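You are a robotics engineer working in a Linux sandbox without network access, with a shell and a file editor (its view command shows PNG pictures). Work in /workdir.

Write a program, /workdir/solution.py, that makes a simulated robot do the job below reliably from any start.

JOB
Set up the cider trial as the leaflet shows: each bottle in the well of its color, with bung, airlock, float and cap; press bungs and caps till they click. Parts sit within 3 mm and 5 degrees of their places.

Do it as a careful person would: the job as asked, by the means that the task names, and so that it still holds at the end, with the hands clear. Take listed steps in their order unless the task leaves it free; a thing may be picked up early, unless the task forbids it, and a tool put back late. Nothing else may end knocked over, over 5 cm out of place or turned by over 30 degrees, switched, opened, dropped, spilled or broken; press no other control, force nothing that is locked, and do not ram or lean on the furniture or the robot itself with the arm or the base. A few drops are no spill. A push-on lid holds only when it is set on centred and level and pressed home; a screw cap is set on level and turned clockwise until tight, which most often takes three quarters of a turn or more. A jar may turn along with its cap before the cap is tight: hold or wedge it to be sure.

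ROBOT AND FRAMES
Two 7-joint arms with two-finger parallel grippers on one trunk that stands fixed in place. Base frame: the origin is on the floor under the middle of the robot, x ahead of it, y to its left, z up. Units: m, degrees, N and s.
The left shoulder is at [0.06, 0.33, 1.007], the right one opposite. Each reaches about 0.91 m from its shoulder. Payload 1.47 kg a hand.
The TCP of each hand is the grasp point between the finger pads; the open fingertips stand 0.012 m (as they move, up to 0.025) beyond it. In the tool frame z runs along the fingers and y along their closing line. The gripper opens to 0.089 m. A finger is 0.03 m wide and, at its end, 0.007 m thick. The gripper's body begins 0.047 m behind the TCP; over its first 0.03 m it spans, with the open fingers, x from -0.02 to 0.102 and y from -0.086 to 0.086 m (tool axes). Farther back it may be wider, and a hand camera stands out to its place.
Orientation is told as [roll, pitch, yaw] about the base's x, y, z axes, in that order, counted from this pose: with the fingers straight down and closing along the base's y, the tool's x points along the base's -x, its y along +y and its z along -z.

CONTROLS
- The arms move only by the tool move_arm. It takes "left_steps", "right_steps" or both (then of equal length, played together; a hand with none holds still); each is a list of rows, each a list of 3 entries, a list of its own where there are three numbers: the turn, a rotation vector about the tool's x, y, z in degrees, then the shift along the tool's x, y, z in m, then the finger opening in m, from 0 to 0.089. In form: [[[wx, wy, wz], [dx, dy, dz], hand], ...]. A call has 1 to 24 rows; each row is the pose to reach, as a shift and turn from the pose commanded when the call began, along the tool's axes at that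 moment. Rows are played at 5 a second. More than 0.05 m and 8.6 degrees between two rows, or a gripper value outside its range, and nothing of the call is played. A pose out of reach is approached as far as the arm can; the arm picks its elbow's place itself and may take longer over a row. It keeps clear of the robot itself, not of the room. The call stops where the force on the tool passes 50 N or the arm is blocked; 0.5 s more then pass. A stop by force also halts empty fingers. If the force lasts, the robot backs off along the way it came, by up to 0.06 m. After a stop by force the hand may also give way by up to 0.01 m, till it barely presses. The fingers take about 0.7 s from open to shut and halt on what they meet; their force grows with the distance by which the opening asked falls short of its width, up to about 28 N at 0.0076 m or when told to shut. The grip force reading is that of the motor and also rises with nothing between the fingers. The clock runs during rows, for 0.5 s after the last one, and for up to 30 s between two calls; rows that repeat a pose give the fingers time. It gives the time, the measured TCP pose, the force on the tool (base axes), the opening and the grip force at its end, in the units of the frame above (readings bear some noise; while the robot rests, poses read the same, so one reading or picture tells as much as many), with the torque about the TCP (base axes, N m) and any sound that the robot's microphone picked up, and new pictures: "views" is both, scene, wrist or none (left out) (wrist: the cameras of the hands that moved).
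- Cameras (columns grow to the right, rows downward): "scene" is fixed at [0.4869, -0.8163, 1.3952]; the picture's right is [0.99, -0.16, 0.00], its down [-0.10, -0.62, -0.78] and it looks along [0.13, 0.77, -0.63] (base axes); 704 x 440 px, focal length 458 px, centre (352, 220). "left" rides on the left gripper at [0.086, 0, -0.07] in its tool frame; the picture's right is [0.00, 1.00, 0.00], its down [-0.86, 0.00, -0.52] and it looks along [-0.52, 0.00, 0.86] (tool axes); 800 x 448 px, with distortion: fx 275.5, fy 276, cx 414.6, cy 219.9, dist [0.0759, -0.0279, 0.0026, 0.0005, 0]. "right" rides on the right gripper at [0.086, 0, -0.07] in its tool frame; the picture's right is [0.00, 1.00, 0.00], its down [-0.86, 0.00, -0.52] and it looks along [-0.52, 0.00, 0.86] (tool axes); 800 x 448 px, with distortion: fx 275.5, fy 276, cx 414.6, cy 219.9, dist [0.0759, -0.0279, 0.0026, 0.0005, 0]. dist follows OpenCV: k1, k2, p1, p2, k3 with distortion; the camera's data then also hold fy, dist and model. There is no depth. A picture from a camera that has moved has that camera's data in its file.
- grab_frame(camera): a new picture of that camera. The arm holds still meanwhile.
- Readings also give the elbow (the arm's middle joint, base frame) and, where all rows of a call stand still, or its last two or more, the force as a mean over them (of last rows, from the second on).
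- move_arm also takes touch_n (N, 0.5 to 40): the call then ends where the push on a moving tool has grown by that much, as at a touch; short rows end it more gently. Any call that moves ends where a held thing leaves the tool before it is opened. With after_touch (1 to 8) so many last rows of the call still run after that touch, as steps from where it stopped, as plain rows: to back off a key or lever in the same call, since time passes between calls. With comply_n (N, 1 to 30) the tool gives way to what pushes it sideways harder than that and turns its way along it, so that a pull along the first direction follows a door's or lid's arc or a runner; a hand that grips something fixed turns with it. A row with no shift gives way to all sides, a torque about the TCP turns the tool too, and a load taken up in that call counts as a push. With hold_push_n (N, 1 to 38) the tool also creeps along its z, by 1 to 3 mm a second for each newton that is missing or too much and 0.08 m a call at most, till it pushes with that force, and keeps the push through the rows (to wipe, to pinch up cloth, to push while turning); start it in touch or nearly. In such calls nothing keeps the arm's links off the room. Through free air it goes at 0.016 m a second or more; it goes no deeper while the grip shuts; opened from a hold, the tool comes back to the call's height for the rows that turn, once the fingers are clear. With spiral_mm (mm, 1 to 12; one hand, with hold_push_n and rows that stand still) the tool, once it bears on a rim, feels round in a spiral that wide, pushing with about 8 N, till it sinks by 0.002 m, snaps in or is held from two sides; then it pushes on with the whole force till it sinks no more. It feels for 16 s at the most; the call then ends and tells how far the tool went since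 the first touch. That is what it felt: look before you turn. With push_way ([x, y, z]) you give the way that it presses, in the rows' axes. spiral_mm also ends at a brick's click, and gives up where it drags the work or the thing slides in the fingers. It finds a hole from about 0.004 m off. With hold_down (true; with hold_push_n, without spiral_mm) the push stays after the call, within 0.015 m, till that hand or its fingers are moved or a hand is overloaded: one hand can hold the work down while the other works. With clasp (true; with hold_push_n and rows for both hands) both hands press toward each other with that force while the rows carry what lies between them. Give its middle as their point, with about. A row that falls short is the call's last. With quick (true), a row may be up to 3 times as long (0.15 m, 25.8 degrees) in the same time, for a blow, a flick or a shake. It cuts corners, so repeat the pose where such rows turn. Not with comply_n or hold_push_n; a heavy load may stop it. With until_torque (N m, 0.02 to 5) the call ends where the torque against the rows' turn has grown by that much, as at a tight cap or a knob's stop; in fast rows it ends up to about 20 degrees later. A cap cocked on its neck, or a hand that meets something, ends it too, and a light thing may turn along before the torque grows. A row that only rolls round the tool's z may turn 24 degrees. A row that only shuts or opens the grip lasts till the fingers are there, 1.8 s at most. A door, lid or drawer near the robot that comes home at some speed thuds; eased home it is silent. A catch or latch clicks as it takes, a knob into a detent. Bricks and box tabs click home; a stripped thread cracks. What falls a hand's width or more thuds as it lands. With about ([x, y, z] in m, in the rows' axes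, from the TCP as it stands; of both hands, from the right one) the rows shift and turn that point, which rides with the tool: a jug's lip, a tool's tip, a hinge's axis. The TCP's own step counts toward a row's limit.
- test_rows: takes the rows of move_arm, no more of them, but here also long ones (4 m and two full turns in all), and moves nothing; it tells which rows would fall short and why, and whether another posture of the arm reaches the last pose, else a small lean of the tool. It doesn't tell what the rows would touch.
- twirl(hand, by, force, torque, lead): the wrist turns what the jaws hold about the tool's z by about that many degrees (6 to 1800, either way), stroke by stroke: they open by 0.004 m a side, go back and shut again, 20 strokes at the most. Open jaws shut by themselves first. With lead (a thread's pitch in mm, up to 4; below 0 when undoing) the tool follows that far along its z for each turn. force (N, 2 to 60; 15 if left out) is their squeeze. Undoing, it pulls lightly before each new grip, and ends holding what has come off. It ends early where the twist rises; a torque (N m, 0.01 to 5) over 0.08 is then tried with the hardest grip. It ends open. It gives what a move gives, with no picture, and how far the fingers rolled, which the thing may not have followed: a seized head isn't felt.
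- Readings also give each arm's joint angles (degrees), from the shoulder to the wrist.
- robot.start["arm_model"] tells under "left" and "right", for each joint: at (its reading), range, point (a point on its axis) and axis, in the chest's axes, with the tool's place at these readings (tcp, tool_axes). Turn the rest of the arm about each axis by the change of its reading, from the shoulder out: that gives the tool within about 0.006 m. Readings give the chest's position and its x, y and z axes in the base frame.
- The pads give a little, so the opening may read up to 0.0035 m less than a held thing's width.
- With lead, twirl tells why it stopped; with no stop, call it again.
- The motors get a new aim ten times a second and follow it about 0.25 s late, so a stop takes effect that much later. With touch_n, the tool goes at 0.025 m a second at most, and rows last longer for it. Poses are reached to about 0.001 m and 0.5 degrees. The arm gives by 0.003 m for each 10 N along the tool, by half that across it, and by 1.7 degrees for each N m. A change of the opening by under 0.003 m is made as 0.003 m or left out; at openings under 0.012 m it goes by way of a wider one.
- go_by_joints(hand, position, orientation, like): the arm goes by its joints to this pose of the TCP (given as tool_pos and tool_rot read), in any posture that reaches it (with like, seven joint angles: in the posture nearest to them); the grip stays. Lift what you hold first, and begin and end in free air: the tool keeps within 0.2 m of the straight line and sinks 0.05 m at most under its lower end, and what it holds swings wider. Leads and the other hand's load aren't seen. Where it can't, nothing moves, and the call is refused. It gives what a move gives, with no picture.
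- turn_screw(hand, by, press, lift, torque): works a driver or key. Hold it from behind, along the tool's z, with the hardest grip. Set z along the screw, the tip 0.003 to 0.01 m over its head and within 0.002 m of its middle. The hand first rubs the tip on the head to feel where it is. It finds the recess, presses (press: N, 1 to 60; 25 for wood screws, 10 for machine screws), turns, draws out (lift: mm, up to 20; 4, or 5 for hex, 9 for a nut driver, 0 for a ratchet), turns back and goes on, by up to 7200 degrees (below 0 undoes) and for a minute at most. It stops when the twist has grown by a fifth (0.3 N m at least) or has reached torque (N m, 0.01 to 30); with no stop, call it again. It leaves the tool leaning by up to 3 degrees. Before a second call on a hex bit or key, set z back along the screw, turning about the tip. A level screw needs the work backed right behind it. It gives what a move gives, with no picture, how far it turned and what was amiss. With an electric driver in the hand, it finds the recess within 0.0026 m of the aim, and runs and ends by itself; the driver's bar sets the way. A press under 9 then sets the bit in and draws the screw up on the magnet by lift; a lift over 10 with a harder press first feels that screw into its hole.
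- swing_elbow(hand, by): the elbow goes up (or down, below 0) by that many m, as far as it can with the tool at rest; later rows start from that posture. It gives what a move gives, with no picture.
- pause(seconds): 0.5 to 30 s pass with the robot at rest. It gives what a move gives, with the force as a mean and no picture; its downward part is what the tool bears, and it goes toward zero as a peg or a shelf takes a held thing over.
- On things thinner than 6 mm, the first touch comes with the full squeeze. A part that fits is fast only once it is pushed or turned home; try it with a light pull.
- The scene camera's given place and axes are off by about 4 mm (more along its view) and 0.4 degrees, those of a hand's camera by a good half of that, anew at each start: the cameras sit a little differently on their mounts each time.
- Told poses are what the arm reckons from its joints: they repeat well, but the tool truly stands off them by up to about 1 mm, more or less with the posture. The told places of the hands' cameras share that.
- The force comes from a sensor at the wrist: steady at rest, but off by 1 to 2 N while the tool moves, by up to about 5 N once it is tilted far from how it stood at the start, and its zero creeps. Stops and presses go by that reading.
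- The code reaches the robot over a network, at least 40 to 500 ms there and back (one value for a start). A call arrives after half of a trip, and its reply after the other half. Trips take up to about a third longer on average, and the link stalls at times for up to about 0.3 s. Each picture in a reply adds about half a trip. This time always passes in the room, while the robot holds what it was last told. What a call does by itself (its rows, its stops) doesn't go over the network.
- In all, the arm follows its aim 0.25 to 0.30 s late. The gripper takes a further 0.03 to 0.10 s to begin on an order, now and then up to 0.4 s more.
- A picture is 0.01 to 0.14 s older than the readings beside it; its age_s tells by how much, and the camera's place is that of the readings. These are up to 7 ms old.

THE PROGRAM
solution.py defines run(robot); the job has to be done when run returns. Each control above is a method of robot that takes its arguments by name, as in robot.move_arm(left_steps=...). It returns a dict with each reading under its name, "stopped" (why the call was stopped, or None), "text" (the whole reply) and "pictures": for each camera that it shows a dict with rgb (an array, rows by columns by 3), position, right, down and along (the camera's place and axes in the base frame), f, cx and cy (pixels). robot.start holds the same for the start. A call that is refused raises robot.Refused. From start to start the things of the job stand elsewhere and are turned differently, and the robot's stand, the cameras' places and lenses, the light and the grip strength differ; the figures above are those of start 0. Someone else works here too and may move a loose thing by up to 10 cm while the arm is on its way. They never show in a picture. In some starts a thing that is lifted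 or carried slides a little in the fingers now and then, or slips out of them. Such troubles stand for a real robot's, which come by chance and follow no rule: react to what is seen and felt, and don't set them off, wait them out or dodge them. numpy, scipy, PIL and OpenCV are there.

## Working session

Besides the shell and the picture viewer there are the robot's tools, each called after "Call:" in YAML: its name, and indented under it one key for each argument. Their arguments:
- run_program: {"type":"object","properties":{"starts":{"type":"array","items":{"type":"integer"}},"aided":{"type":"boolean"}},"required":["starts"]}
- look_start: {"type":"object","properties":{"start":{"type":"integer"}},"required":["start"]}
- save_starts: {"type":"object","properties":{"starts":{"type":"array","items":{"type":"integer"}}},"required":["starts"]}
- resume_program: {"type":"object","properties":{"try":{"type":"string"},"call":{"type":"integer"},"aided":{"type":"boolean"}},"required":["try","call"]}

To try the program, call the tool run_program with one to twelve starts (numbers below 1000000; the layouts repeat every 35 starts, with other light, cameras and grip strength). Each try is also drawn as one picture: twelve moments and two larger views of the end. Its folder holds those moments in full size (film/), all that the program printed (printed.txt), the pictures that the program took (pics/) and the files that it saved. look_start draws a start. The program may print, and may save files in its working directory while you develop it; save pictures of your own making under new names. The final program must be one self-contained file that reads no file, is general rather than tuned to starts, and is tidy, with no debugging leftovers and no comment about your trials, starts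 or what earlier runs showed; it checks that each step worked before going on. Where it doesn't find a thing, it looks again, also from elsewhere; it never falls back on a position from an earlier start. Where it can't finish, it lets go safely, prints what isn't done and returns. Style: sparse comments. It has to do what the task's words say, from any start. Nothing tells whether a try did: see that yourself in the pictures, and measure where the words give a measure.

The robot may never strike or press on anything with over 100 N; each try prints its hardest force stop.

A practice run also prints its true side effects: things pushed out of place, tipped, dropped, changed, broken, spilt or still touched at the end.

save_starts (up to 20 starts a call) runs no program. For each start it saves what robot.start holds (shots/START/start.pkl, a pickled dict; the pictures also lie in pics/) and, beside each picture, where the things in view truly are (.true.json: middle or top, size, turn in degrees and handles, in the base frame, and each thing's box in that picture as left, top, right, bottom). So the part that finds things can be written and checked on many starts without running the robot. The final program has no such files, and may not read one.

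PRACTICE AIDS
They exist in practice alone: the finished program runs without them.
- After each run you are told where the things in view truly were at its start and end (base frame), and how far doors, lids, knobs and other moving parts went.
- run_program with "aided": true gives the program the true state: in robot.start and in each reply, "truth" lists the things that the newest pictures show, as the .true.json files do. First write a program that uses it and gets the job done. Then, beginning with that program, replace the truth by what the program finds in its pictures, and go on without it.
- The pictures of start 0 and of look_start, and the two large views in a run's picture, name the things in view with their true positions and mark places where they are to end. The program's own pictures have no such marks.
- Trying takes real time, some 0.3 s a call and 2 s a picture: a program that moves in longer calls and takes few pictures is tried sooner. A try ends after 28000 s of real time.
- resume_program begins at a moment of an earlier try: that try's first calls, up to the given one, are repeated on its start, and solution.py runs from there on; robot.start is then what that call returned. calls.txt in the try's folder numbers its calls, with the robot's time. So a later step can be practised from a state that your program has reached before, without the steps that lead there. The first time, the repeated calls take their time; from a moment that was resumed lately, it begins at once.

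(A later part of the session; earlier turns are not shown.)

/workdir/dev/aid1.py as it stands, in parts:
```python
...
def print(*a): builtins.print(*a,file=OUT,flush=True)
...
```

Call:
run_program:
  starts: [350,351,352,353,354,355,356,357,358,359,360,361]

```text
start 350: the program ran to its end; ended at 916 s after 437 calls; force stops 1, the hardest at 50 N; side effects: none; picture: runs/045_start350/film.png
truly, at the start (base frame, m): soapstone block middle [0.797, -0.04, 0.757], turned -70.0 degrees; red label bottle middle [0.708, 0.352, 0.815], turned -102.0 degrees; airlock middle [0.587, -0.303, 0.789], turned -91.0 degrees; airlock float middle [0.586, -0.368, 0.769], turned -91.0 degrees; yellow label bottle middle [0.796, 0.334, 0.815], turned -102.0 degrees; airlock middle [0.677, -0.305, 0.789], turned -91.0 degrees; airlock float middle [0.676, -0.37, 0.769], turned -91.0 degrees; green label bottle middle [0.619, 0.37, 0.815], turned -102.0 degrees; airlock middle [0.767, -0.307, 0.789], turned -91.0 degrees; airlock float middle [0.766, -0.372, 0.769], turned -91.0 degrees; rubber bung middle [0.6, 0.277, 0.762], turned -102.0 degrees; dust cap middle [0.584, -0.434, 0.754], turned -91.0 degrees; rubber bung middle [0.688, 0.259, 0.762], turned -102.0 degrees; dust cap middle [0.674, -0.436, 0.754], turned -91.0 degrees; rubber bung middle [0.777, 0.241, 0.762], turned -102.0 degrees; dust cap middle [0.764, -0.438, 0.754], turned -91.0 degrees
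truly, at the end (base frame, m): soapstone block middle [0.797, -0.04, 0.757], turned -70.0 degrees; red label bottle middle [0.768, 0.041, 0.816], turned -126.0 degrees; airlock middle [0.769, 0.041, 0.911], turned -65.0 degrees; airlock float middle [0.769, 0.039, 0.92], turned -57.0 degrees; yellow label bottle middle [0.797, -0.04, 0.816], turned -129.0 degrees; airlock middle [0.797, -0.04, 0.911], turned -73.0 degrees; airlock float middle [0.797, -0.04, 0.92], turned -66.0 degrees; green label bottle middle [0.827, -0.119, 0.816], turned -149.0 degrees; airlock middle [0.827, -0.119, 0.911], turned -78.0 degrees; airlock float middle [0.828, -0.12, 0.92], turned -71.0 degrees; rubber bung middle [0.827, -0.119, 0.882], turned -134.0 degrees; dust cap middle [0.769, 0.041, 0.949], turned -51.0 degrees; rubber bung middle [0.797, -0.04, 0.882], turned -122.0 degrees; dust cap middle [0.797, -0.04, 0.949], turned -57.0 degrees; rubber bung middle [0.768, 0.041, 0.882], turned -117.0 degrees; dust cap middle [0.827, -0.119, 0.949], turned -67.0 degrees

start 351: the program ran to its end; ended at 873 s after 425 calls; force stops 0; side effects: none; picture: runs/045_start351/film.png
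truly, at the start (base frame, m): soapstone block middle [0.721, -0.085, 0.757], turned -91.0 degrees; red label bottle middle [0.688, 0.352, 0.815], turned -78.0 degrees; airlock middle [0.593, -0.296, 0.789], turned -89.0 degrees; airlock float middle [0.594, -0.361, 0.769], turned -89.0 degrees; yellow label bottle middle [0.776, 0.371, 0.815], turned -78.0 degrees; airlock middle [0.683, -0.294, 0.789], turned -89.0 degrees; airlock float middle [0.684, -0.359, 0.769], turned -89.0 degrees; green label bottle middle [0.6, 0.333, 0.815], turned -78.0 degrees; airlock middle [0.773, -0.292, 0.789], turned -89.0 degrees; airlock float middle [0.774, -0.357, 0.769], turned -89.0 degrees; rubber bung middle [0.62, 0.24, 0.762], turned -78.0 degrees; dust cap middle [0.596, -0.427, 0.754], turned -89.0 degrees; rubber bung middle [0.708, 0.259, 0.762], turned -78.0 degrees; dust cap middle [0.686, -0.425, 0.754], turned -89.0 degrees; rubber bung middle [0.796, 0.278, 0.762], turned -78.0 degrees; dust cap middle [0.776, -0.423, 0.754], turned -89.0 degrees
truly, at the end (base frame, m): soapstone block middle [0.721, -0.085, 0.757], turned -91.0 degrees; red label bottle middle [0.722, 0.0, 0.816], turned -106.0 degrees; airlock middle [0.721, 0.0, 0.911], turned -66.0 degrees; airlock float middle [0.722, -0.001, 0.92], turned -57.0 degrees; yellow label bottle middle [0.721, -0.085, 0.816], turned -113.0 degrees; airlock middle [0.721, -0.085, 0.911], turned -72.0 degrees; airlock float middle [0.721, -0.085, 0.92], turned -65.0 degrees; green label bottle middle [0.72, -0.17, 0.816], turned -115.0 degrees; airlock middle [0.72, -0.17, 0.911], turned -78.0 degrees; airlock float middle [0.721, -0.171, 0.92], turned -75.0 degrees; rubber bung middle [0.72, -0.17,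 0.882], turned -108.0 degrees; dust cap middle [0.721, 0.0, 0.949], turned -52.0 degrees; rubber bung middle [0.721, -0.085, 0.882], turned -105.0 degrees; dust cap middle [0.721, -0.085, 0.949], turned -58.0 degrees; rubber bung middle [0.722, 0.0, 0.882], turned -100.0 degrees; dust cap middle [0.72, -0.17, 0.949], turned -67.0 degrees
The float: it is not where it was.

start 352: the program ran to its end; ended at 776 s after 416 calls; force stops 0; side effects: none; picture: runs/045_start352/film.png
truly, at the start (base frame, m): soapstone block middle [0.747, -0.003, 0.757], turned -100.0 degrees; red label bottle middle [0.66, 0.348, 0.815], turned -91.0 degrees; airlock middle [0.592, -0.289, 0.789], turned -90.0 degrees; airlock float middle [0.592, -0.354, 0.769], turned -90.0 degrees; yellow label bottle middle [0.75, 0.346, 0.815], turned -91.0 degrees; airlock middle [0.682, -0.288, 0.789], turned -90.0 degrees; airlock float middle [0.682, -0.353, 0.769], turned -90.0 degrees; green label bottle middle [0.57, 0.349, 0.815], turned -91.0 degrees; airlock middle [0.772, -0.287, 0.789], turned -90.0 degrees; airlock float middle [0.772, -0.352, 0.769], turned -90.0 degrees; rubber bung middle [0.568, 0.254, 0.762], turned -91.0 degrees; dust cap middle [0.593, -0.42, 0.754], turned -90.0 degrees; rubber bung middle [0.658, 0.253, 0.762], turned -91.0 degrees; dust cap middle [0.683, -0.419, 0.754], turned -90.0 degrees; rubber bung middle [0.748, 0.251, 0.762], turned -91.0 degrees; dust cap middle [0.773, -0.418, 0.754], turned -90.0 degrees
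truly, at the end (base frame, m): soapstone block middle [0.747, -0.003, 0.757], turned -100.0 degrees; red label bottle middle [0.762, 0.081, 0.816], turned -112.0 degrees; airlock middle [0.762, 0.081, 0.911], turned -63.0 degrees; airlock float middle [0.764, 0.081, 0.92], turned -60.0 degrees; yellow label bottle middle [0.748, -0.002, 0.816], turned -118.0 degrees; airlock middle [0.748, -0.003, 0.911], turned -68.0 degrees; airlock float middle [0.748, -0.003, 0.92], turned -60.0 degrees; green label bottle middle [0.733, -0.086, 0.816], turned -125.0 degrees; airlock middle [0.733, -0.087, 0.911], turned -72.0 degrees; airlock float middle [0.734, -0.087, 0.92], turned -69.0 degrees; rubber bung middle [0.733, -0.086, 0.882], turned -113.0 degrees; dust cap middle [0.762, 0.081, 0.949], turned -47.0 degrees; rubber bung middle [0.748, -0.002, 0.882], turned -107.0 degrees; dust cap middle [0.748, -0.003, 0.949], turned -55.0 degrees; rubber bung middle [0.762, 0.081, 0.882], turned -103.0 degrees; dust cap middle [0.733, -0.087, 0.949], turned -60.0 degrees

start 353: the program ran to its end; ended at 856 s after 425 calls; force stops 0; side effects: none; picture: runs/045_start353/film.png
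truly, at the start (base frame, m): soapstone block middle [0.742, -0.038, 0.757], turned -95.0 degrees; red label bottle middle [0.681, 0.352, 0.815], turned -83.0 degrees; airlock middle [0.596, -0.281, 0.789], turned -96.0 degrees; airlock float middle [0.589, -0.345, 0.769], turned -96.0 degrees; yellow label bottle middle [0.771, 0.364, 0.815], turned -83.0 degrees; airlock middle [0.685, -0.291, 0.789], turned -96.0 degrees; airlock float middle [0.678, -0.355, 0.769], turned -96.0 degrees; green label bottle middle [0.592, 0.34, 0.815], turned -83.0 degrees; airlock middle [0.775, -0.301, 0.789], turned -96.0 degrees; airlock float middle [0.768, -0.365, 0.769], turned -96.0 degrees; rubber bung middle [0.605, 0.246, 0.762], turned -83.0 degrees; dust cap middle [0.581, -0.411, 0.754], turned -96.0 degrees; rubber bung middle [0.694, 0.258, 0.762], turned -83.0 degrees; dust cap middle [0.671, -0.421, 0.754], turned -96.0 degrees; rubber bung middle [0.783, 0.269, 0.762], turned -83.0 degrees; dust cap middle [0.76, -0.431, 0.754], turned -96.0 degrees
truly, at the end (base frame, m): soapstone block middle [0.742, -0.038, 0.757], turned -95.0 degrees; red label bottle middle [0.75, 0.046, 0.816], turned -107.0 degrees; airlock middle [0.75, 0.047, 0.911], turned -73.0 degrees; airlock float middle [0.75, 0.047, 0.92], turned -70.0 degrees; yellow label bottle middle [0.742, -0.038, 0.816], turned -113.0 degrees; airlock middle [0.742, -0.038, 0.911], turned -78.0 degrees; airlock float middle [0.742, -0.038, 0.92], turned -72.0 degrees; green label bottle middle [0.734, -0.122, 0.816], turned -118.0 degrees; airlock middle [0.734, -0.122, 0.911], turned -82.0 degrees; airlock float middle [0.734, -0.121, 0.92], turned -80.0 degrees; rubber bung middle [0.734,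 -0.122, 0.882], turned -108.0 degrees; dust cap middle [0.75, 0.047, 0.949], turned -61.0 degrees; rubber bung middle [0.742, -0.038, 0.882], turned -104.0 degrees; dust cap middle [0.742, -0.038, 0.949], turned -64.0 degrees; rubber bung middle [0.75, 0.046, 0.882], turned -99.0 degrees; dust cap middle [0.734, -0.122, 0.949], turned -71.0 degrees
The cap: it is not where it was.

start 354: the program ran to its end; ended at 862 s after 456 calls; force stops 0; side effects: none; picture: runs/045_start354/film.png
truly, at the start (base frame, m): soapstone block middle [0.76, -0.002, 0.757], turned -81.0 degrees; red label bottle middle [0.665, 0.328, 0.815], turned -93.0 degrees; airlock middle [0.595, -0.28, 0.789], turned -90.0 degrees; airlock float middle [0.595, -0.345, 0.769], turned -90.0 degrees; yellow label bottle middle [0.755, 0.324, 0.815], turned -93.0 degrees; airlock middle [0.685, -0.28, 0.789], turned -90.0 degrees; airlock float middle [0.685, -0.345, 0.769], turned -90.0 degrees; green label bottle middle [0.576, 0.333, 0.815], turned -93.0 degrees; airlock middle [0.775, -0.28, 0.789], turned -90.0 degrees; airlock float middle [0.775, -0.345, 0.769], turned -90.0 degrees; rubber bung middle [0.571, 0.238, 0.762], turned -93.0 degrees; dust cap middle [0.595, -0.411, 0.754], turned -90.0 degrees; rubber bung middle [0.661, 0.233, 0.762], turned -93.0 degrees; dust cap middle [0.685, -0.411, 0.754], turned -90.0 degrees; rubber bung middle [0.751, 0.229, 0.762], turned -93.0 degrees; dust cap middle [0.775, -0.411, 0.754], turned -90.0 degrees
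truly, at the end (base frame, m): soapstone block middle [0.76, -0.002, 0.757], turned -81.0 degrees; red label bottle middle [0.746, 0.082, 0.816], turned -111.0 degrees; airlock middle [0.746, 0.083, 0.911], turned -64.0 degrees; airlock float middle [0.746, 0.085, 0.92], turned -26.0 degrees; yellow label bottle middle [0.76, -0.003, 0.816], turned -120.0 degrees; airlock middle [0.76, -0.003, 0.912], turned -69.0 degrees; airlock float middle [0.759, -0.002, 0.92], turned -63.0 degrees; green label bottle middle [0.773, -0.086, 0.816], turned -123.0 degrees; airlock middle [0.772, -0.086, 0.911], turned -75.0 degrees; airlock float middle [0.773, -0.087, 0.92], turned -71.0 degrees; rubber bung middle [0.773, -0.086, 0.882], turned -106.0 degrees; dust cap middle [0.746, 0.083, 0.949], turned -50.0 degrees; rubber bung middle [0.76, -0.003, 0.882], turned -111.0 degrees; dust cap middle [0.76, -0.003, 0.949], turned -54.0 degrees; rubber bung middle [0.746, 0.082, 0.882], turned -103.0 degrees; dust cap middle [0.772, -0.086, 0.949], turned -62.0 degrees
The bung: it slipped out of the fingers.
The bung: it is not where it was.
The float: it slipped out of the fingers.

start 355: the program ran to its end; ended at 1003 s after 442 calls; force stops 0; side effects: none; picture: runs/045_start355/film.png
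truly, at the start (base frame, m): soapstone block middle [0.739, -0.08, 0.757], turned -101.0 degrees; red label bottle middle [0.674, 0.356, 0.815], turned -100.0 degrees; airlock middle [0.595, -0.28, 0.789], turned -90.0 degrees; airlock float middle [0.595, -0.345, 0.769], turned -90.0 degrees; yellow label bottle middle [0.763, 0.34, 0.815], turned -100.0 degrees; airlock middle [0.685, -0.28, 0.789], turned -90.0 degrees; airlock float middle [0.685, -0.345, 0.769], turned -90.0 degrees; green label bottle middle [0.585, 0.372, 0.815], turned -100.0 degrees; airlock middle [0.775, -0.28, 0.789], turned -90.0 degrees; airlock float middle [0.775, -0.345, 0.769], turned -90.0 degrees; rubber bung middle [0.569, 0.278, 0.762], turned -100.0 degrees; dust cap middle [0.595, -0.411, 0.754], turned -90.0 degrees; rubber bung middle [0.658, 0.262, 0.762], turned -100.0 degrees; dust cap middle [0.685, -0.411, 0.754], turned -90.0 degrees; rubber bung middle [0.746, 0.247, 0.762], turned -100.0 degrees; dust cap middle [0.775, -0.411, 0.754], turned -90.0 degrees
truly, at the end (base frame, m): soapstone block middle [0.74, -0.08, 0.757], turned -101.0 degrees; red label bottle middle [0.755, 0.004, 0.816], turned -127.0 degrees; airlock middle [0.755, 0.004, 0.911], turned -70.0 degrees; airlock float middle [0.755, 0.004, 0.92], turned -63.0 degrees; yellow label bottle middle [0.74, -0.08, 0.816], turned -132.0 degrees; airlock middle [0.739, -0.081, 0.912], turned -75.0 degrees; airlock float middle [0.739, -0.082, 0.92], turned -68.0 degrees; green label bottle middle [0.724, -0.164, 0.816], turned -142.0 degrees; airlock middle [0.724, -0.164, 0.911], turned -80.0 degrees; airlock float middle [0.724, -0.163, 0.92], turned -78.0 degrees; rubber bung middle [0.724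, -0.164, 0.882], turned -130.0 degrees; dust cap middle [0.755, 0.004, 0.949], turned -52.0 degrees; rubber bung middle [0.74, -0.08, 0.882], turned -125.0 degrees; dust cap middle [0.739, -0.081, 0.949], turned -60.0 degrees; rubber bung middle [0.755, 0.004, 0.882], turned -124.0 degrees; dust cap middle [0.724, -0.164, 0.949], turned -69.0 degrees
The bung: it is not where it was.

start 356: the program ran to its end; ended at 839 s after 404 calls; force stops 0; side effects: none; picture: runs/045_start356/film.png
truly, at the start (base frame, m): soapstone block middle [0.725, -0.065, 0.757], turned -90.0 degrees; red label bottle middle [0.7, 0.341, 0.815], turned -82.0 degrees; airlock middle [0.595, -0.28, 0.789], turned -90.0 degrees; airlock float middle [0.595, -0.345, 0.769], turned -90.0 degrees; yellow label bottle middle [0.79, 0.354, 0.815], turned -82.0 degrees; airlock middle [0.685, -0.28, 0.789], turned -90.0 degrees; airlock float middle [0.685, -0.345, 0.769], turned -90.0 degrees; green label bottle middle [0.611, 0.328, 0.815], turned -82.0 degrees; airlock middle [0.775, -0.28, 0.789], turned -90.0 degrees; airlock float middle [0.775, -0.345, 0.769], turned -90.0 degrees; rubber bung middle [0.625, 0.234, 0.762], turned -82.0 degrees; dust cap middle [0.595, -0.411, 0.754], turned -90.0 degrees; rubber bung middle [0.714, 0.247, 0.762], turned -82.0 degrees; dust cap middle [0.685, -0.411, 0.754], turned -90.0 degrees; rubber bung middle [0.803, 0.26, 0.762], turned -82.0 degrees; dust cap middle [0.775, -0.411, 0.754], turned -90.0 degrees
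truly, at the end (base frame, m): soapstone block middle [0.725, -0.065, 0.757], turned -90.0 degrees; red label bottle middle [0.725, 0.02, 0.816], turned -107.0 degrees; airlock middle [0.726, 0.02, 0.911], turned -68.0 degrees; airlock float middle [0.726, 0.019, 0.92], turned -61.0 degrees; yellow label bottle middle [0.726, -0.065, 0.816], turned -114.0 degrees; airlock middle [0.726, -0.065, 0.911], turned -73.0 degrees; airlock float middle [0.726, -0.065, 0.92], turned -69.0 degrees; green label bottle middle [0.726, -0.15, 0.816], turned -117.0 degrees; airlock middle [0.726, -0.15, 0.911], turned -79.0 degrees; airlock float middle [0.727, -0.151, 0.92], turned -76.0 degrees; rubber bung middle [0.726, -0.15, 0.882], turned -109.0 degrees; dust cap middle [0.726, 0.02, 0.949], turned -53.0 degrees; rubber bung middle [0.726, -0.065, 0.882], turned -105.0 degrees; dust cap middle [0.726, -0.065, 0.949], turned -60.0 degrees; rubber bung middle [0.725, 0.02, 0.882], turned -100.0 degrees; dust cap middle [0.726, -0.15, 0.949], turned -68.0 degrees

start 357: the program ran to its end; ended at 866 s after 428 calls; force stops 0; side effects: none; picture: runs/045_start357/film.png
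truly, at the start (base frame, m): soapstone block middle [0.718, -0.065, 0.757], turned -118.0 degrees; red label bottle middle [0.663, 0.347, 0.815], turned -76.0 degrees; airlock middle [0.586, -0.316, 0.789], turned -90.0 degrees; airlock float middle [0.586, -0.381, 0.769], turned -90.0 degrees; yellow label bottle middle [0.75, 0.369, 0.815], turned -76.0 degrees; airlock middle [0.676, -0.315, 0.789], turned -90.0 degrees; airlock float middle [0.676, -0.38, 0.769], turned -90.0 degrees; green label bottle middle [0.576, 0.325, 0.815], turned -76.0 degrees; airlock middle [0.766, -0.314, 0.789], turned -90.0 degrees; airlock float middle [0.766, -0.379, 0.769], turned -90.0 degrees; rubber bung middle [0.599, 0.233, 0.762], turned -76.0 degrees; dust cap middle [0.587, -0.447, 0.754], turned -90.0 degrees; rubber bung middle [0.686, 0.255, 0.762], turned -76.0 degrees; dust cap middle [0.677, -0.446, 0.754], turned -90.0 degrees; rubber bung middle [0.773, 0.277, 0.762], turned -76.0 degrees; dust cap middle [0.767, -0.445, 0.754], turned -90.0 degrees
truly, at the end (base frame, m): soapstone block middle [0.718, -0.065, 0.757], turned -118.0 degrees; red label bottle middle [0.758, 0.011, 0.816], turned -101.0 degrees; airlock middle [0.758, 0.01, 0.911], turned -65.0 degrees; airlock float middle [0.757, 0.01, 0.92], turned -56.0 degrees; yellow label bottle middle [0.718, -0.065, 0.816], turned -110.0 degrees; airlock middle [0.718, -0.065, 0.911], turned -70.0 degrees; airlock float middle [0.718, -0.065, 0.92], turned -32.0 degrees; green label bottle middle [0.678, -0.141, 0.816], turned -111.0 degrees; airlock middle [0.677, -0.141, 0.912], turned -75.0 degrees; airlock float middle [0.678, -0.141, 0.92], turned -62.0 degrees; rubber bung middle [0.678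, -0.141, 0.882], turned -103.0 degrees; dust cap middle [0.758, 0.01, 0.949], turned -50.0 degrees; rubber bung middle [0.718, -0.065, 0.882], turned -102.0 degrees; dust cap middle [0.718, -0.065, 0.949], turned -56.0 degrees; rubber bung middle [0.758, 0.011, 0.882], turned -97.0 degrees; dust cap middle [0.677, -0.141, 0.949], turned -62.0 degrees
The float: it is not where it was.

start 358: the program ran to its end; ended at 769 s after 413 calls; force stops 0; side effects: none; picture: runs/045_start358/film.png
truly, at the start (base frame, m): soapstone block middle [0.703, -0.024, 0.757], turned -93.0 degrees; red label bottle middle [0.659, 0.348, 0.815], turned -88.0 degrees; airlock middle [0.595, -0.28, 0.789], turned -90.0 degrees; airlock float middle [0.595, -0.345, 0.769], turned -90.0 degrees; yellow label bottle middle [0.749, 0.352, 0.815], turned -88.0 degrees; airlock middle [0.685, -0.28, 0.789], turned -90.0 degrees; airlock float middle [0.685, -0.345, 0.769], turned -90.0 degrees; green label bottle middle [0.569, 0.344, 0.815], turned -88.0 degrees; airlock middle [0.775, -0.28, 0.789], turned -90.0 degrees; airlock float middle [0.775, -0.345, 0.769], turned -90.0 degrees; rubber bung middle [0.573, 0.249, 0.762], turned -88.0 degrees; dust cap middle [0.595, -0.411, 0.754], turned -90.0 degrees; rubber bung middle [0.663, 0.253, 0.762], turned -88.0 degrees; dust cap middle [0.685, -0.411, 0.754], turned -90.0 degrees; rubber bung middle [0.753, 0.257, 0.762], turned -88.0 degrees; dust cap middle [0.775, -0.411, 0.754], turned -90.0 degrees
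truly, at the end (base frame, m): soapstone block middle [0.704, -0.024, 0.757], turned -93.0 degrees; red label bottle middle [0.708, 0.061, 0.816], turned -112.0 degrees; airlock middle [0.708, 0.062, 0.911], turned -65.0 degrees; airlock float middle [0.708, 0.061, 0.92], turned -57.0 degrees; yellow label bottle middle [0.704, -0.024, 0.816], turned -118.0 degrees; airlock middle [0.704, -0.024, 0.911], turned -69.0 degrees; airlock float middle [0.703, -0.023, 0.92], turned -62.0 degrees; green label bottle middle [0.699, -0.108, 0.816], turned -123.0 degrees; airlock middle [0.699, -0.108, 0.911], turned -75.0 degrees; airlock float middle [0.7, -0.108, 0.92], turned -75.0 degrees; rubber bung middle [0.699, -0.108, 0.882], turned -111.0 degrees; dust cap middle [0.708, 0.062, 0.949], turned -50.0 degrees; rubber bung middle [0.704, -0.024, 0.882], turned -108.0 degrees; dust cap middle [0.704, -0.024, 0.949], turned -57.0 degrees; rubber bung middle [0.708, 0.061, 0.882], turned -102.0 degrees; dust cap middle [0.699, -0.108, 0.949], turned -65.0 degrees

start 359: the program ran to its end; ended at 789 s after 428 calls; force stops 0; side effects: none; picture: runs/045_start359/film.png
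truly, at the start (base frame, m): soapstone block middle [0.718, -0.009, 0.757], turned -109.0 degrees; red label bottle middle [0.674, 0.344, 0.815], turned -85.0 degrees; airlock middle [0.591, -0.288, 0.789], turned -91.0 degrees; airlock float middle [0.591, -0.353, 0.769], turned -91.0 degrees; yellow label bottle middle [0.764, 0.352, 0.815], turned -85.0 degrees; airlock middle [0.681, -0.289, 0.789], turned -91.0 degrees; airlock float middle [0.681, -0.354, 0.769], turned -91.0 degrees; green label bottle middle [0.585, 0.337, 0.815], turned -85.0 degrees; airlock middle [0.771, -0.29, 0.789], turned -91.0 degrees; airlock float middle [0.771, -0.355, 0.769], turned -91.0 degrees; rubber bung middle [0.592, 0.242, 0.762], turned -85.0 degrees; dust cap middle [0.59, -0.419, 0.754], turned -91.0 degrees; rubber bung middle [0.682, 0.249, 0.762], turned -85.0 degrees; dust cap middle [0.68, -0.42, 0.754], turned -91.0 degrees; rubber bung middle [0.772, 0.257, 0.762], turned -85.0 degrees; dust cap middle [0.77, -0.421, 0.754], turned -91.0 degrees
truly, at the end (base frame, m): soapstone block middle [0.718, -0.009, 0.757], turned -109.0 degrees; red label bottle middle [0.745, 0.071, 0.816], turned -107.0 degrees; airlock middle [0.745, 0.071, 0.911], turned -65.0 degrees; airlock float middle [0.744, 0.071, 0.92], turned -56.0 degrees; yellow label bottle middle [0.718, -0.009, 0.816], turned -114.0 degrees; airlock middle [0.717, -0.009, 0.912], turned -69.0 degrees; airlock float middle [0.718, -0.008, 0.92], turned -55.0 degrees; green label bottle middle [0.69, -0.09, 0.816], turned -119.0 degrees; airlock middle [0.69, -0.09, 0.911], turned -73.0 degrees; airlock float middle [0.689, -0.09, 0.92], turned -67.0 degrees; rubber bung middle [0.69, -0.09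, 0.882], turned -108.0 degrees; dust cap middle [0.745, 0.071, 0.949], turned -50.0 degrees; rubber bung middle [0.718, -0.009, 0.882], turned -104.0 degrees; dust cap middle [0.717, -0.009, 0.949], turned -56.0 degrees; rubber bung middle [0.745, 0.071, 0.882], turned -98.0 degrees; dust cap middle [0.69, -0.09, 0.949], turned -57.0 degrees
The float: it is not where it was.

start 360: the program ran to its end; ended at 841 s after 427 calls; force stops 0; side effects: none; picture: runs/045_start360/film.png
truly, at the start (base frame, m): soapstone block middle [0.749, 0.018, 0.757], turned -91.0 degrees; red label bottle middle [0.672, 0.356, 0.815], turned -81.0 degrees; airlock middle [0.595, -0.28, 0.789], turned -90.0 degrees; airlock float middle [0.595, -0.345, 0.769], turned -90.0 degrees; yellow label bottle middle [0.761, 0.37, 0.815], turned -81.0 degrees; airlock middle [0.685, -0.28, 0.789], turned -90.0 degrees; airlock float middle [0.685, -0.345, 0.769], turned -90.0 degrees; green label bottle middle [0.583, 0.343, 0.815], turned -81.0 degrees; airlock middle [0.775, -0.28, 0.789], turned -90.0 degrees; airlock float middle [0.775, -0.345, 0.769], turned -90.0 degrees; rubber bung middle [0.598, 0.249, 0.762], turned -81.0 degrees; dust cap middle [0.595, -0.411, 0.754], turned -90.0 degrees; rubber bung middle [0.687, 0.263, 0.762], turned -81.0 degrees; dust cap middle [0.685, -0.411, 0.754], turned -90.0 degrees; rubber bung middle [0.776, 0.276, 0.762], turned -81.0 degrees; dust cap middle [0.775, -0.411, 0.754], turned -90.0 degrees
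truly, at the end (base frame, m): soapstone block middle [0.749, 0.018, 0.757], turned -91.0 degrees; red label bottle middle [0.751, 0.102, 0.816], turned -102.0 degrees; airlock middle [0.751, 0.102, 0.911], turned -64.0 degrees; airlock float middle [0.751, 0.101, 0.92], turned -59.0 degrees; yellow label bottle middle [0.749, 0.018, 0.816], turned -109.0 degrees; airlock middle [0.749, 0.018, 0.911], turned -68.0 degrees; airlock float middle [0.749, 0.017, 0.92], turned -63.0 degrees; green label bottle middle [0.747, -0.068, 0.816], turned -112.0 degrees; airlock middle [0.746, -0.068, 0.911], turned -73.0 degrees; airlock float middle [0.746, -0.068, 0.92], turned -66.0 degrees; rubber bung middle [0.747, -0.068, 0.882], turned -103.0 degrees; dust cap middle [0.751, 0.102, 0.949], turned -59.0 degrees; rubber bung middle [0.749, 0.018, 0.882], turned -99.0 degrees; dust cap middle [0.749, 0.018, 0.949], turned -56.0 degrees; rubber bung middle [0.751, 0.102, 0.882], turned -94.0 degrees; dust cap middle [0.746, -0.068, 0.949], turned -62.0 degrees
The cap: the arm did not get through.

start 361: the program ran to its end; ended at 786 s after 429 calls; force stops 0; side effects: none; picture: runs/045_start361/film.png
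truly, at the start (base frame, m): soapstone block middle [0.761, 0.002, 0.757], turned -91.0 degrees; red label bottle middle [0.66, 0.359, 0.815], turned -81.0 degrees; airlock middle [0.595, -0.28, 0.789], turned -90.0 degrees; airlock float middle [0.595, -0.345, 0.769], turned -90.0 degrees; yellow label bottle middle [0.749, 0.373, 0.815], turned -81.0 degrees; airlock middle [0.685, -0.28, 0.789], turned -90.0 degrees; airlock float middle [0.685, -0.345, 0.769], turned -90.0 degrees; green label bottle middle [0.571, 0.345, 0.815], turned -81.0 degrees; airlock middle [0.775, -0.28, 0.789], turned -90.0 degrees; airlock float middle [0.775, -0.345, 0.769], turned -90.0 degrees; rubber bung middle [0.585, 0.251, 0.762], turned -81.0 degrees; dust cap middle [0.595, -0.411, 0.754], turned -90.0 degrees; rubber bung middle [0.674, 0.265, 0.762], turned -81.0 degrees; dust cap middle [0.685, -0.411, 0.754], turned -90.0 degrees; rubber bung middle [0.763, 0.279, 0.762], turned -81.0 degrees; dust cap middle [0.775, -0.411, 0.754], turned -90.0 degrees
truly, at the end (base frame, m): soapstone block middle [0.761, 0.002, 0.757], turned -91.0 degrees; red label bottle middle [0.762, 0.087, 0.816], turned -101.0 degrees; airlock middle [0.763, 0.087, 0.911], turned -65.0 degrees; airlock float middle [0.763, 0.087, 0.92], turned -57.0 degrees; yellow label bottle middle [0.761, 0.003, 0.816], turned -110.0 degrees; airlock middle [0.761, 0.003, 0.911], turned -69.0 degrees; airlock float middle [0.762, 0.002, 0.92], turned -49.0 degrees; green label bottle middle [0.76, -0.083, 0.816], turned -112.0 degrees; airlock middle [0.76, -0.083, 0.911], turned -75.0 degrees; airlock float middle [0.76, -0.083, 0.92], turned -71.0 degrees; rubber bung middle [0.76, -0.083,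 0.882], turned -104.0 degrees; dust cap middle [0.763, 0.087, 0.949], turned -50.0 degrees; rubber bung middle [0.761, 0.003, 0.882], turned -100.0 degrees; dust cap middle [0.761, 0.003, 0.949], turned 49.0 degrees; rubber bung middle [0.762, 0.087, 0.882], turned -93.0 degrees; dust cap middle [0.76, -0.083, 0.949], turned -64.0 degrees
The cap: it slipped out of the fingers.
```

View /workdir/runs/045_start354/film.png

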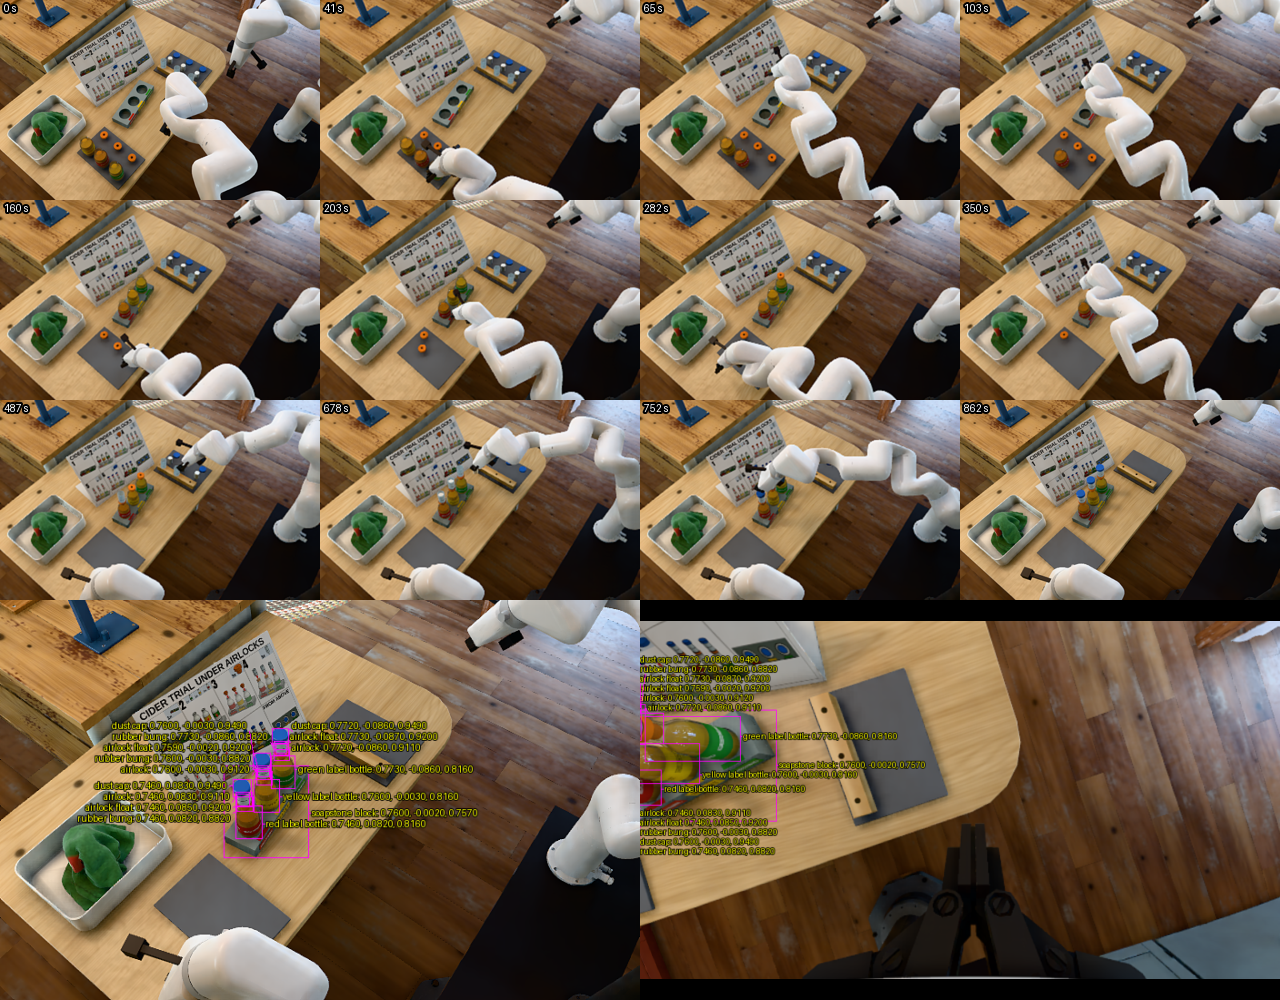

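```bash
cd /workdir
cmp solution.py dev/final_044.py && cmp solution.py runs/045_start361/solution.py && echo "solution.py is the build that was run"
grep -nE "open\(|pickle|truth|print\(|^import|^from|#" solution.py; awk 'length>120' solution.py | wc -l
for r in runs/044_* runs/045_*; do [ -s $r/printed.txt ] && echo "$r: $(tr '\n' ' ' < $r/printed.txt)"; done
python3 - <<'E'
import numpy as np
# block x, y, yaw; float positions at the end (red, yellow, green)
D={350:(.797,-.04,-70,[(.769,.039),(.797,-.04),(.828,-.12)]),351:(.721,-.085,-91,[(.722,-.001),(.721,-.085),(.721,-.171)]),
352:(.747,-.003,-100,[(.764,.081),(.748,-.003),(.734,-.087)]),353:(.742,-.038,-95,[(.75,.047),(.742,-.038),(.734,-.121)]),
354:(.76,-.002,-81,[(.746,.085),(.759,-.002),(.773,-.087)]),355:(.74,-.08,-101,[(.755,.004),(.739,-.082),(.724,-.163)]),
356:(.725,-.065,-90,[(.726,.019),(.726,-.065),(.727,-.151)]),357:(.718,-.065,-118,[(.757,.01),(.718,-.065),(.678,-.141)]),
358:(.704,-.024,-93,[(.708,.061),(.703,-.023),(.7,-.108)]),359:(.718,-.009,-109,[(.744,.071),(.718,-.008),(.689,-.09)]),
360:(.749,.018,-91,[(.751,.101),(.749,.017),(.746,-.068)]),361:(.761,.002,-91,[(.763,.087),(.762,.002),(.76,-.083)])}
for s,(x,y,a,F) in D.items():
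    d=.085*np.array([np.cos(np.radians(a)),np.sin(np.radians(a))])
    print(s,[round(1000*float(np.linalg.norm(np.array(f)-[x,y]-k*d)),1) for f,k in zip(F,(-1,0,1))])
E
```

```text
solution.py is the build that was run
7:import contextlib
8:import functools
9:import itertools
11:import cv2
12:import numpy as np
13:from scipy.spatial.transform import Rotation
973:    # Moving
1054:    # Finding things
1183:    # Planning
1288:    # Handling
1436:                hand.go(end, 0.002, touch_n=force)  # It is in after all: the bottle has come up with it.
1541:                print(f"The {part.kind.name}: {trouble}.")
1585:            print(f"Stopped, as {trouble}.")
1588:            print(f"Not done in well {number}: {', '.join(kind.name for kind in KINDS[count:])}.")
0
runs/044_start338: The cap: it slipped out of the fingers. 
runs/044_start340: The cap: it is not where it was. 
runs/044_start342: The cap: the arm did not get through. 
runs/045_start351: The float: it is not where it was. 
runs/045_start353: The cap: it is not where it was. 
runs/045_start354: The bung: it slipped out of the fingers. The bung: it is not where it was. The float: it slipped out of the fingers. 
runs/045_start355: The bung: it is not where it was. 
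runs/045_start357: The float: it is not where it was. 
runs/045_start359: The float: it is not where it was. 
runs/045_start360: The cap: the arm did not get through. 
runs/045_start361: The cap: it slipped out of the fingers. 
350 [1.4, 0.0, 1.9]
351 [1.1, 0.0, 1.8]
352 [2.3, 1.0, 1.8]
353 [0.7, 0.0, 1.8]
354 [3.1, 1.0, 1.1]
355 [1.3, 2.2, 0.5]
356 [1.4, 1.0, 2.2]
357 [0.9, 0.0, 1.0]
358 [0.5, 1.4, 1.0]
359 [1.7, 1.0, 1.5]
360 [2.1, 1.0, 1.8]
361 [0.5, 1.0, 0.5]
```

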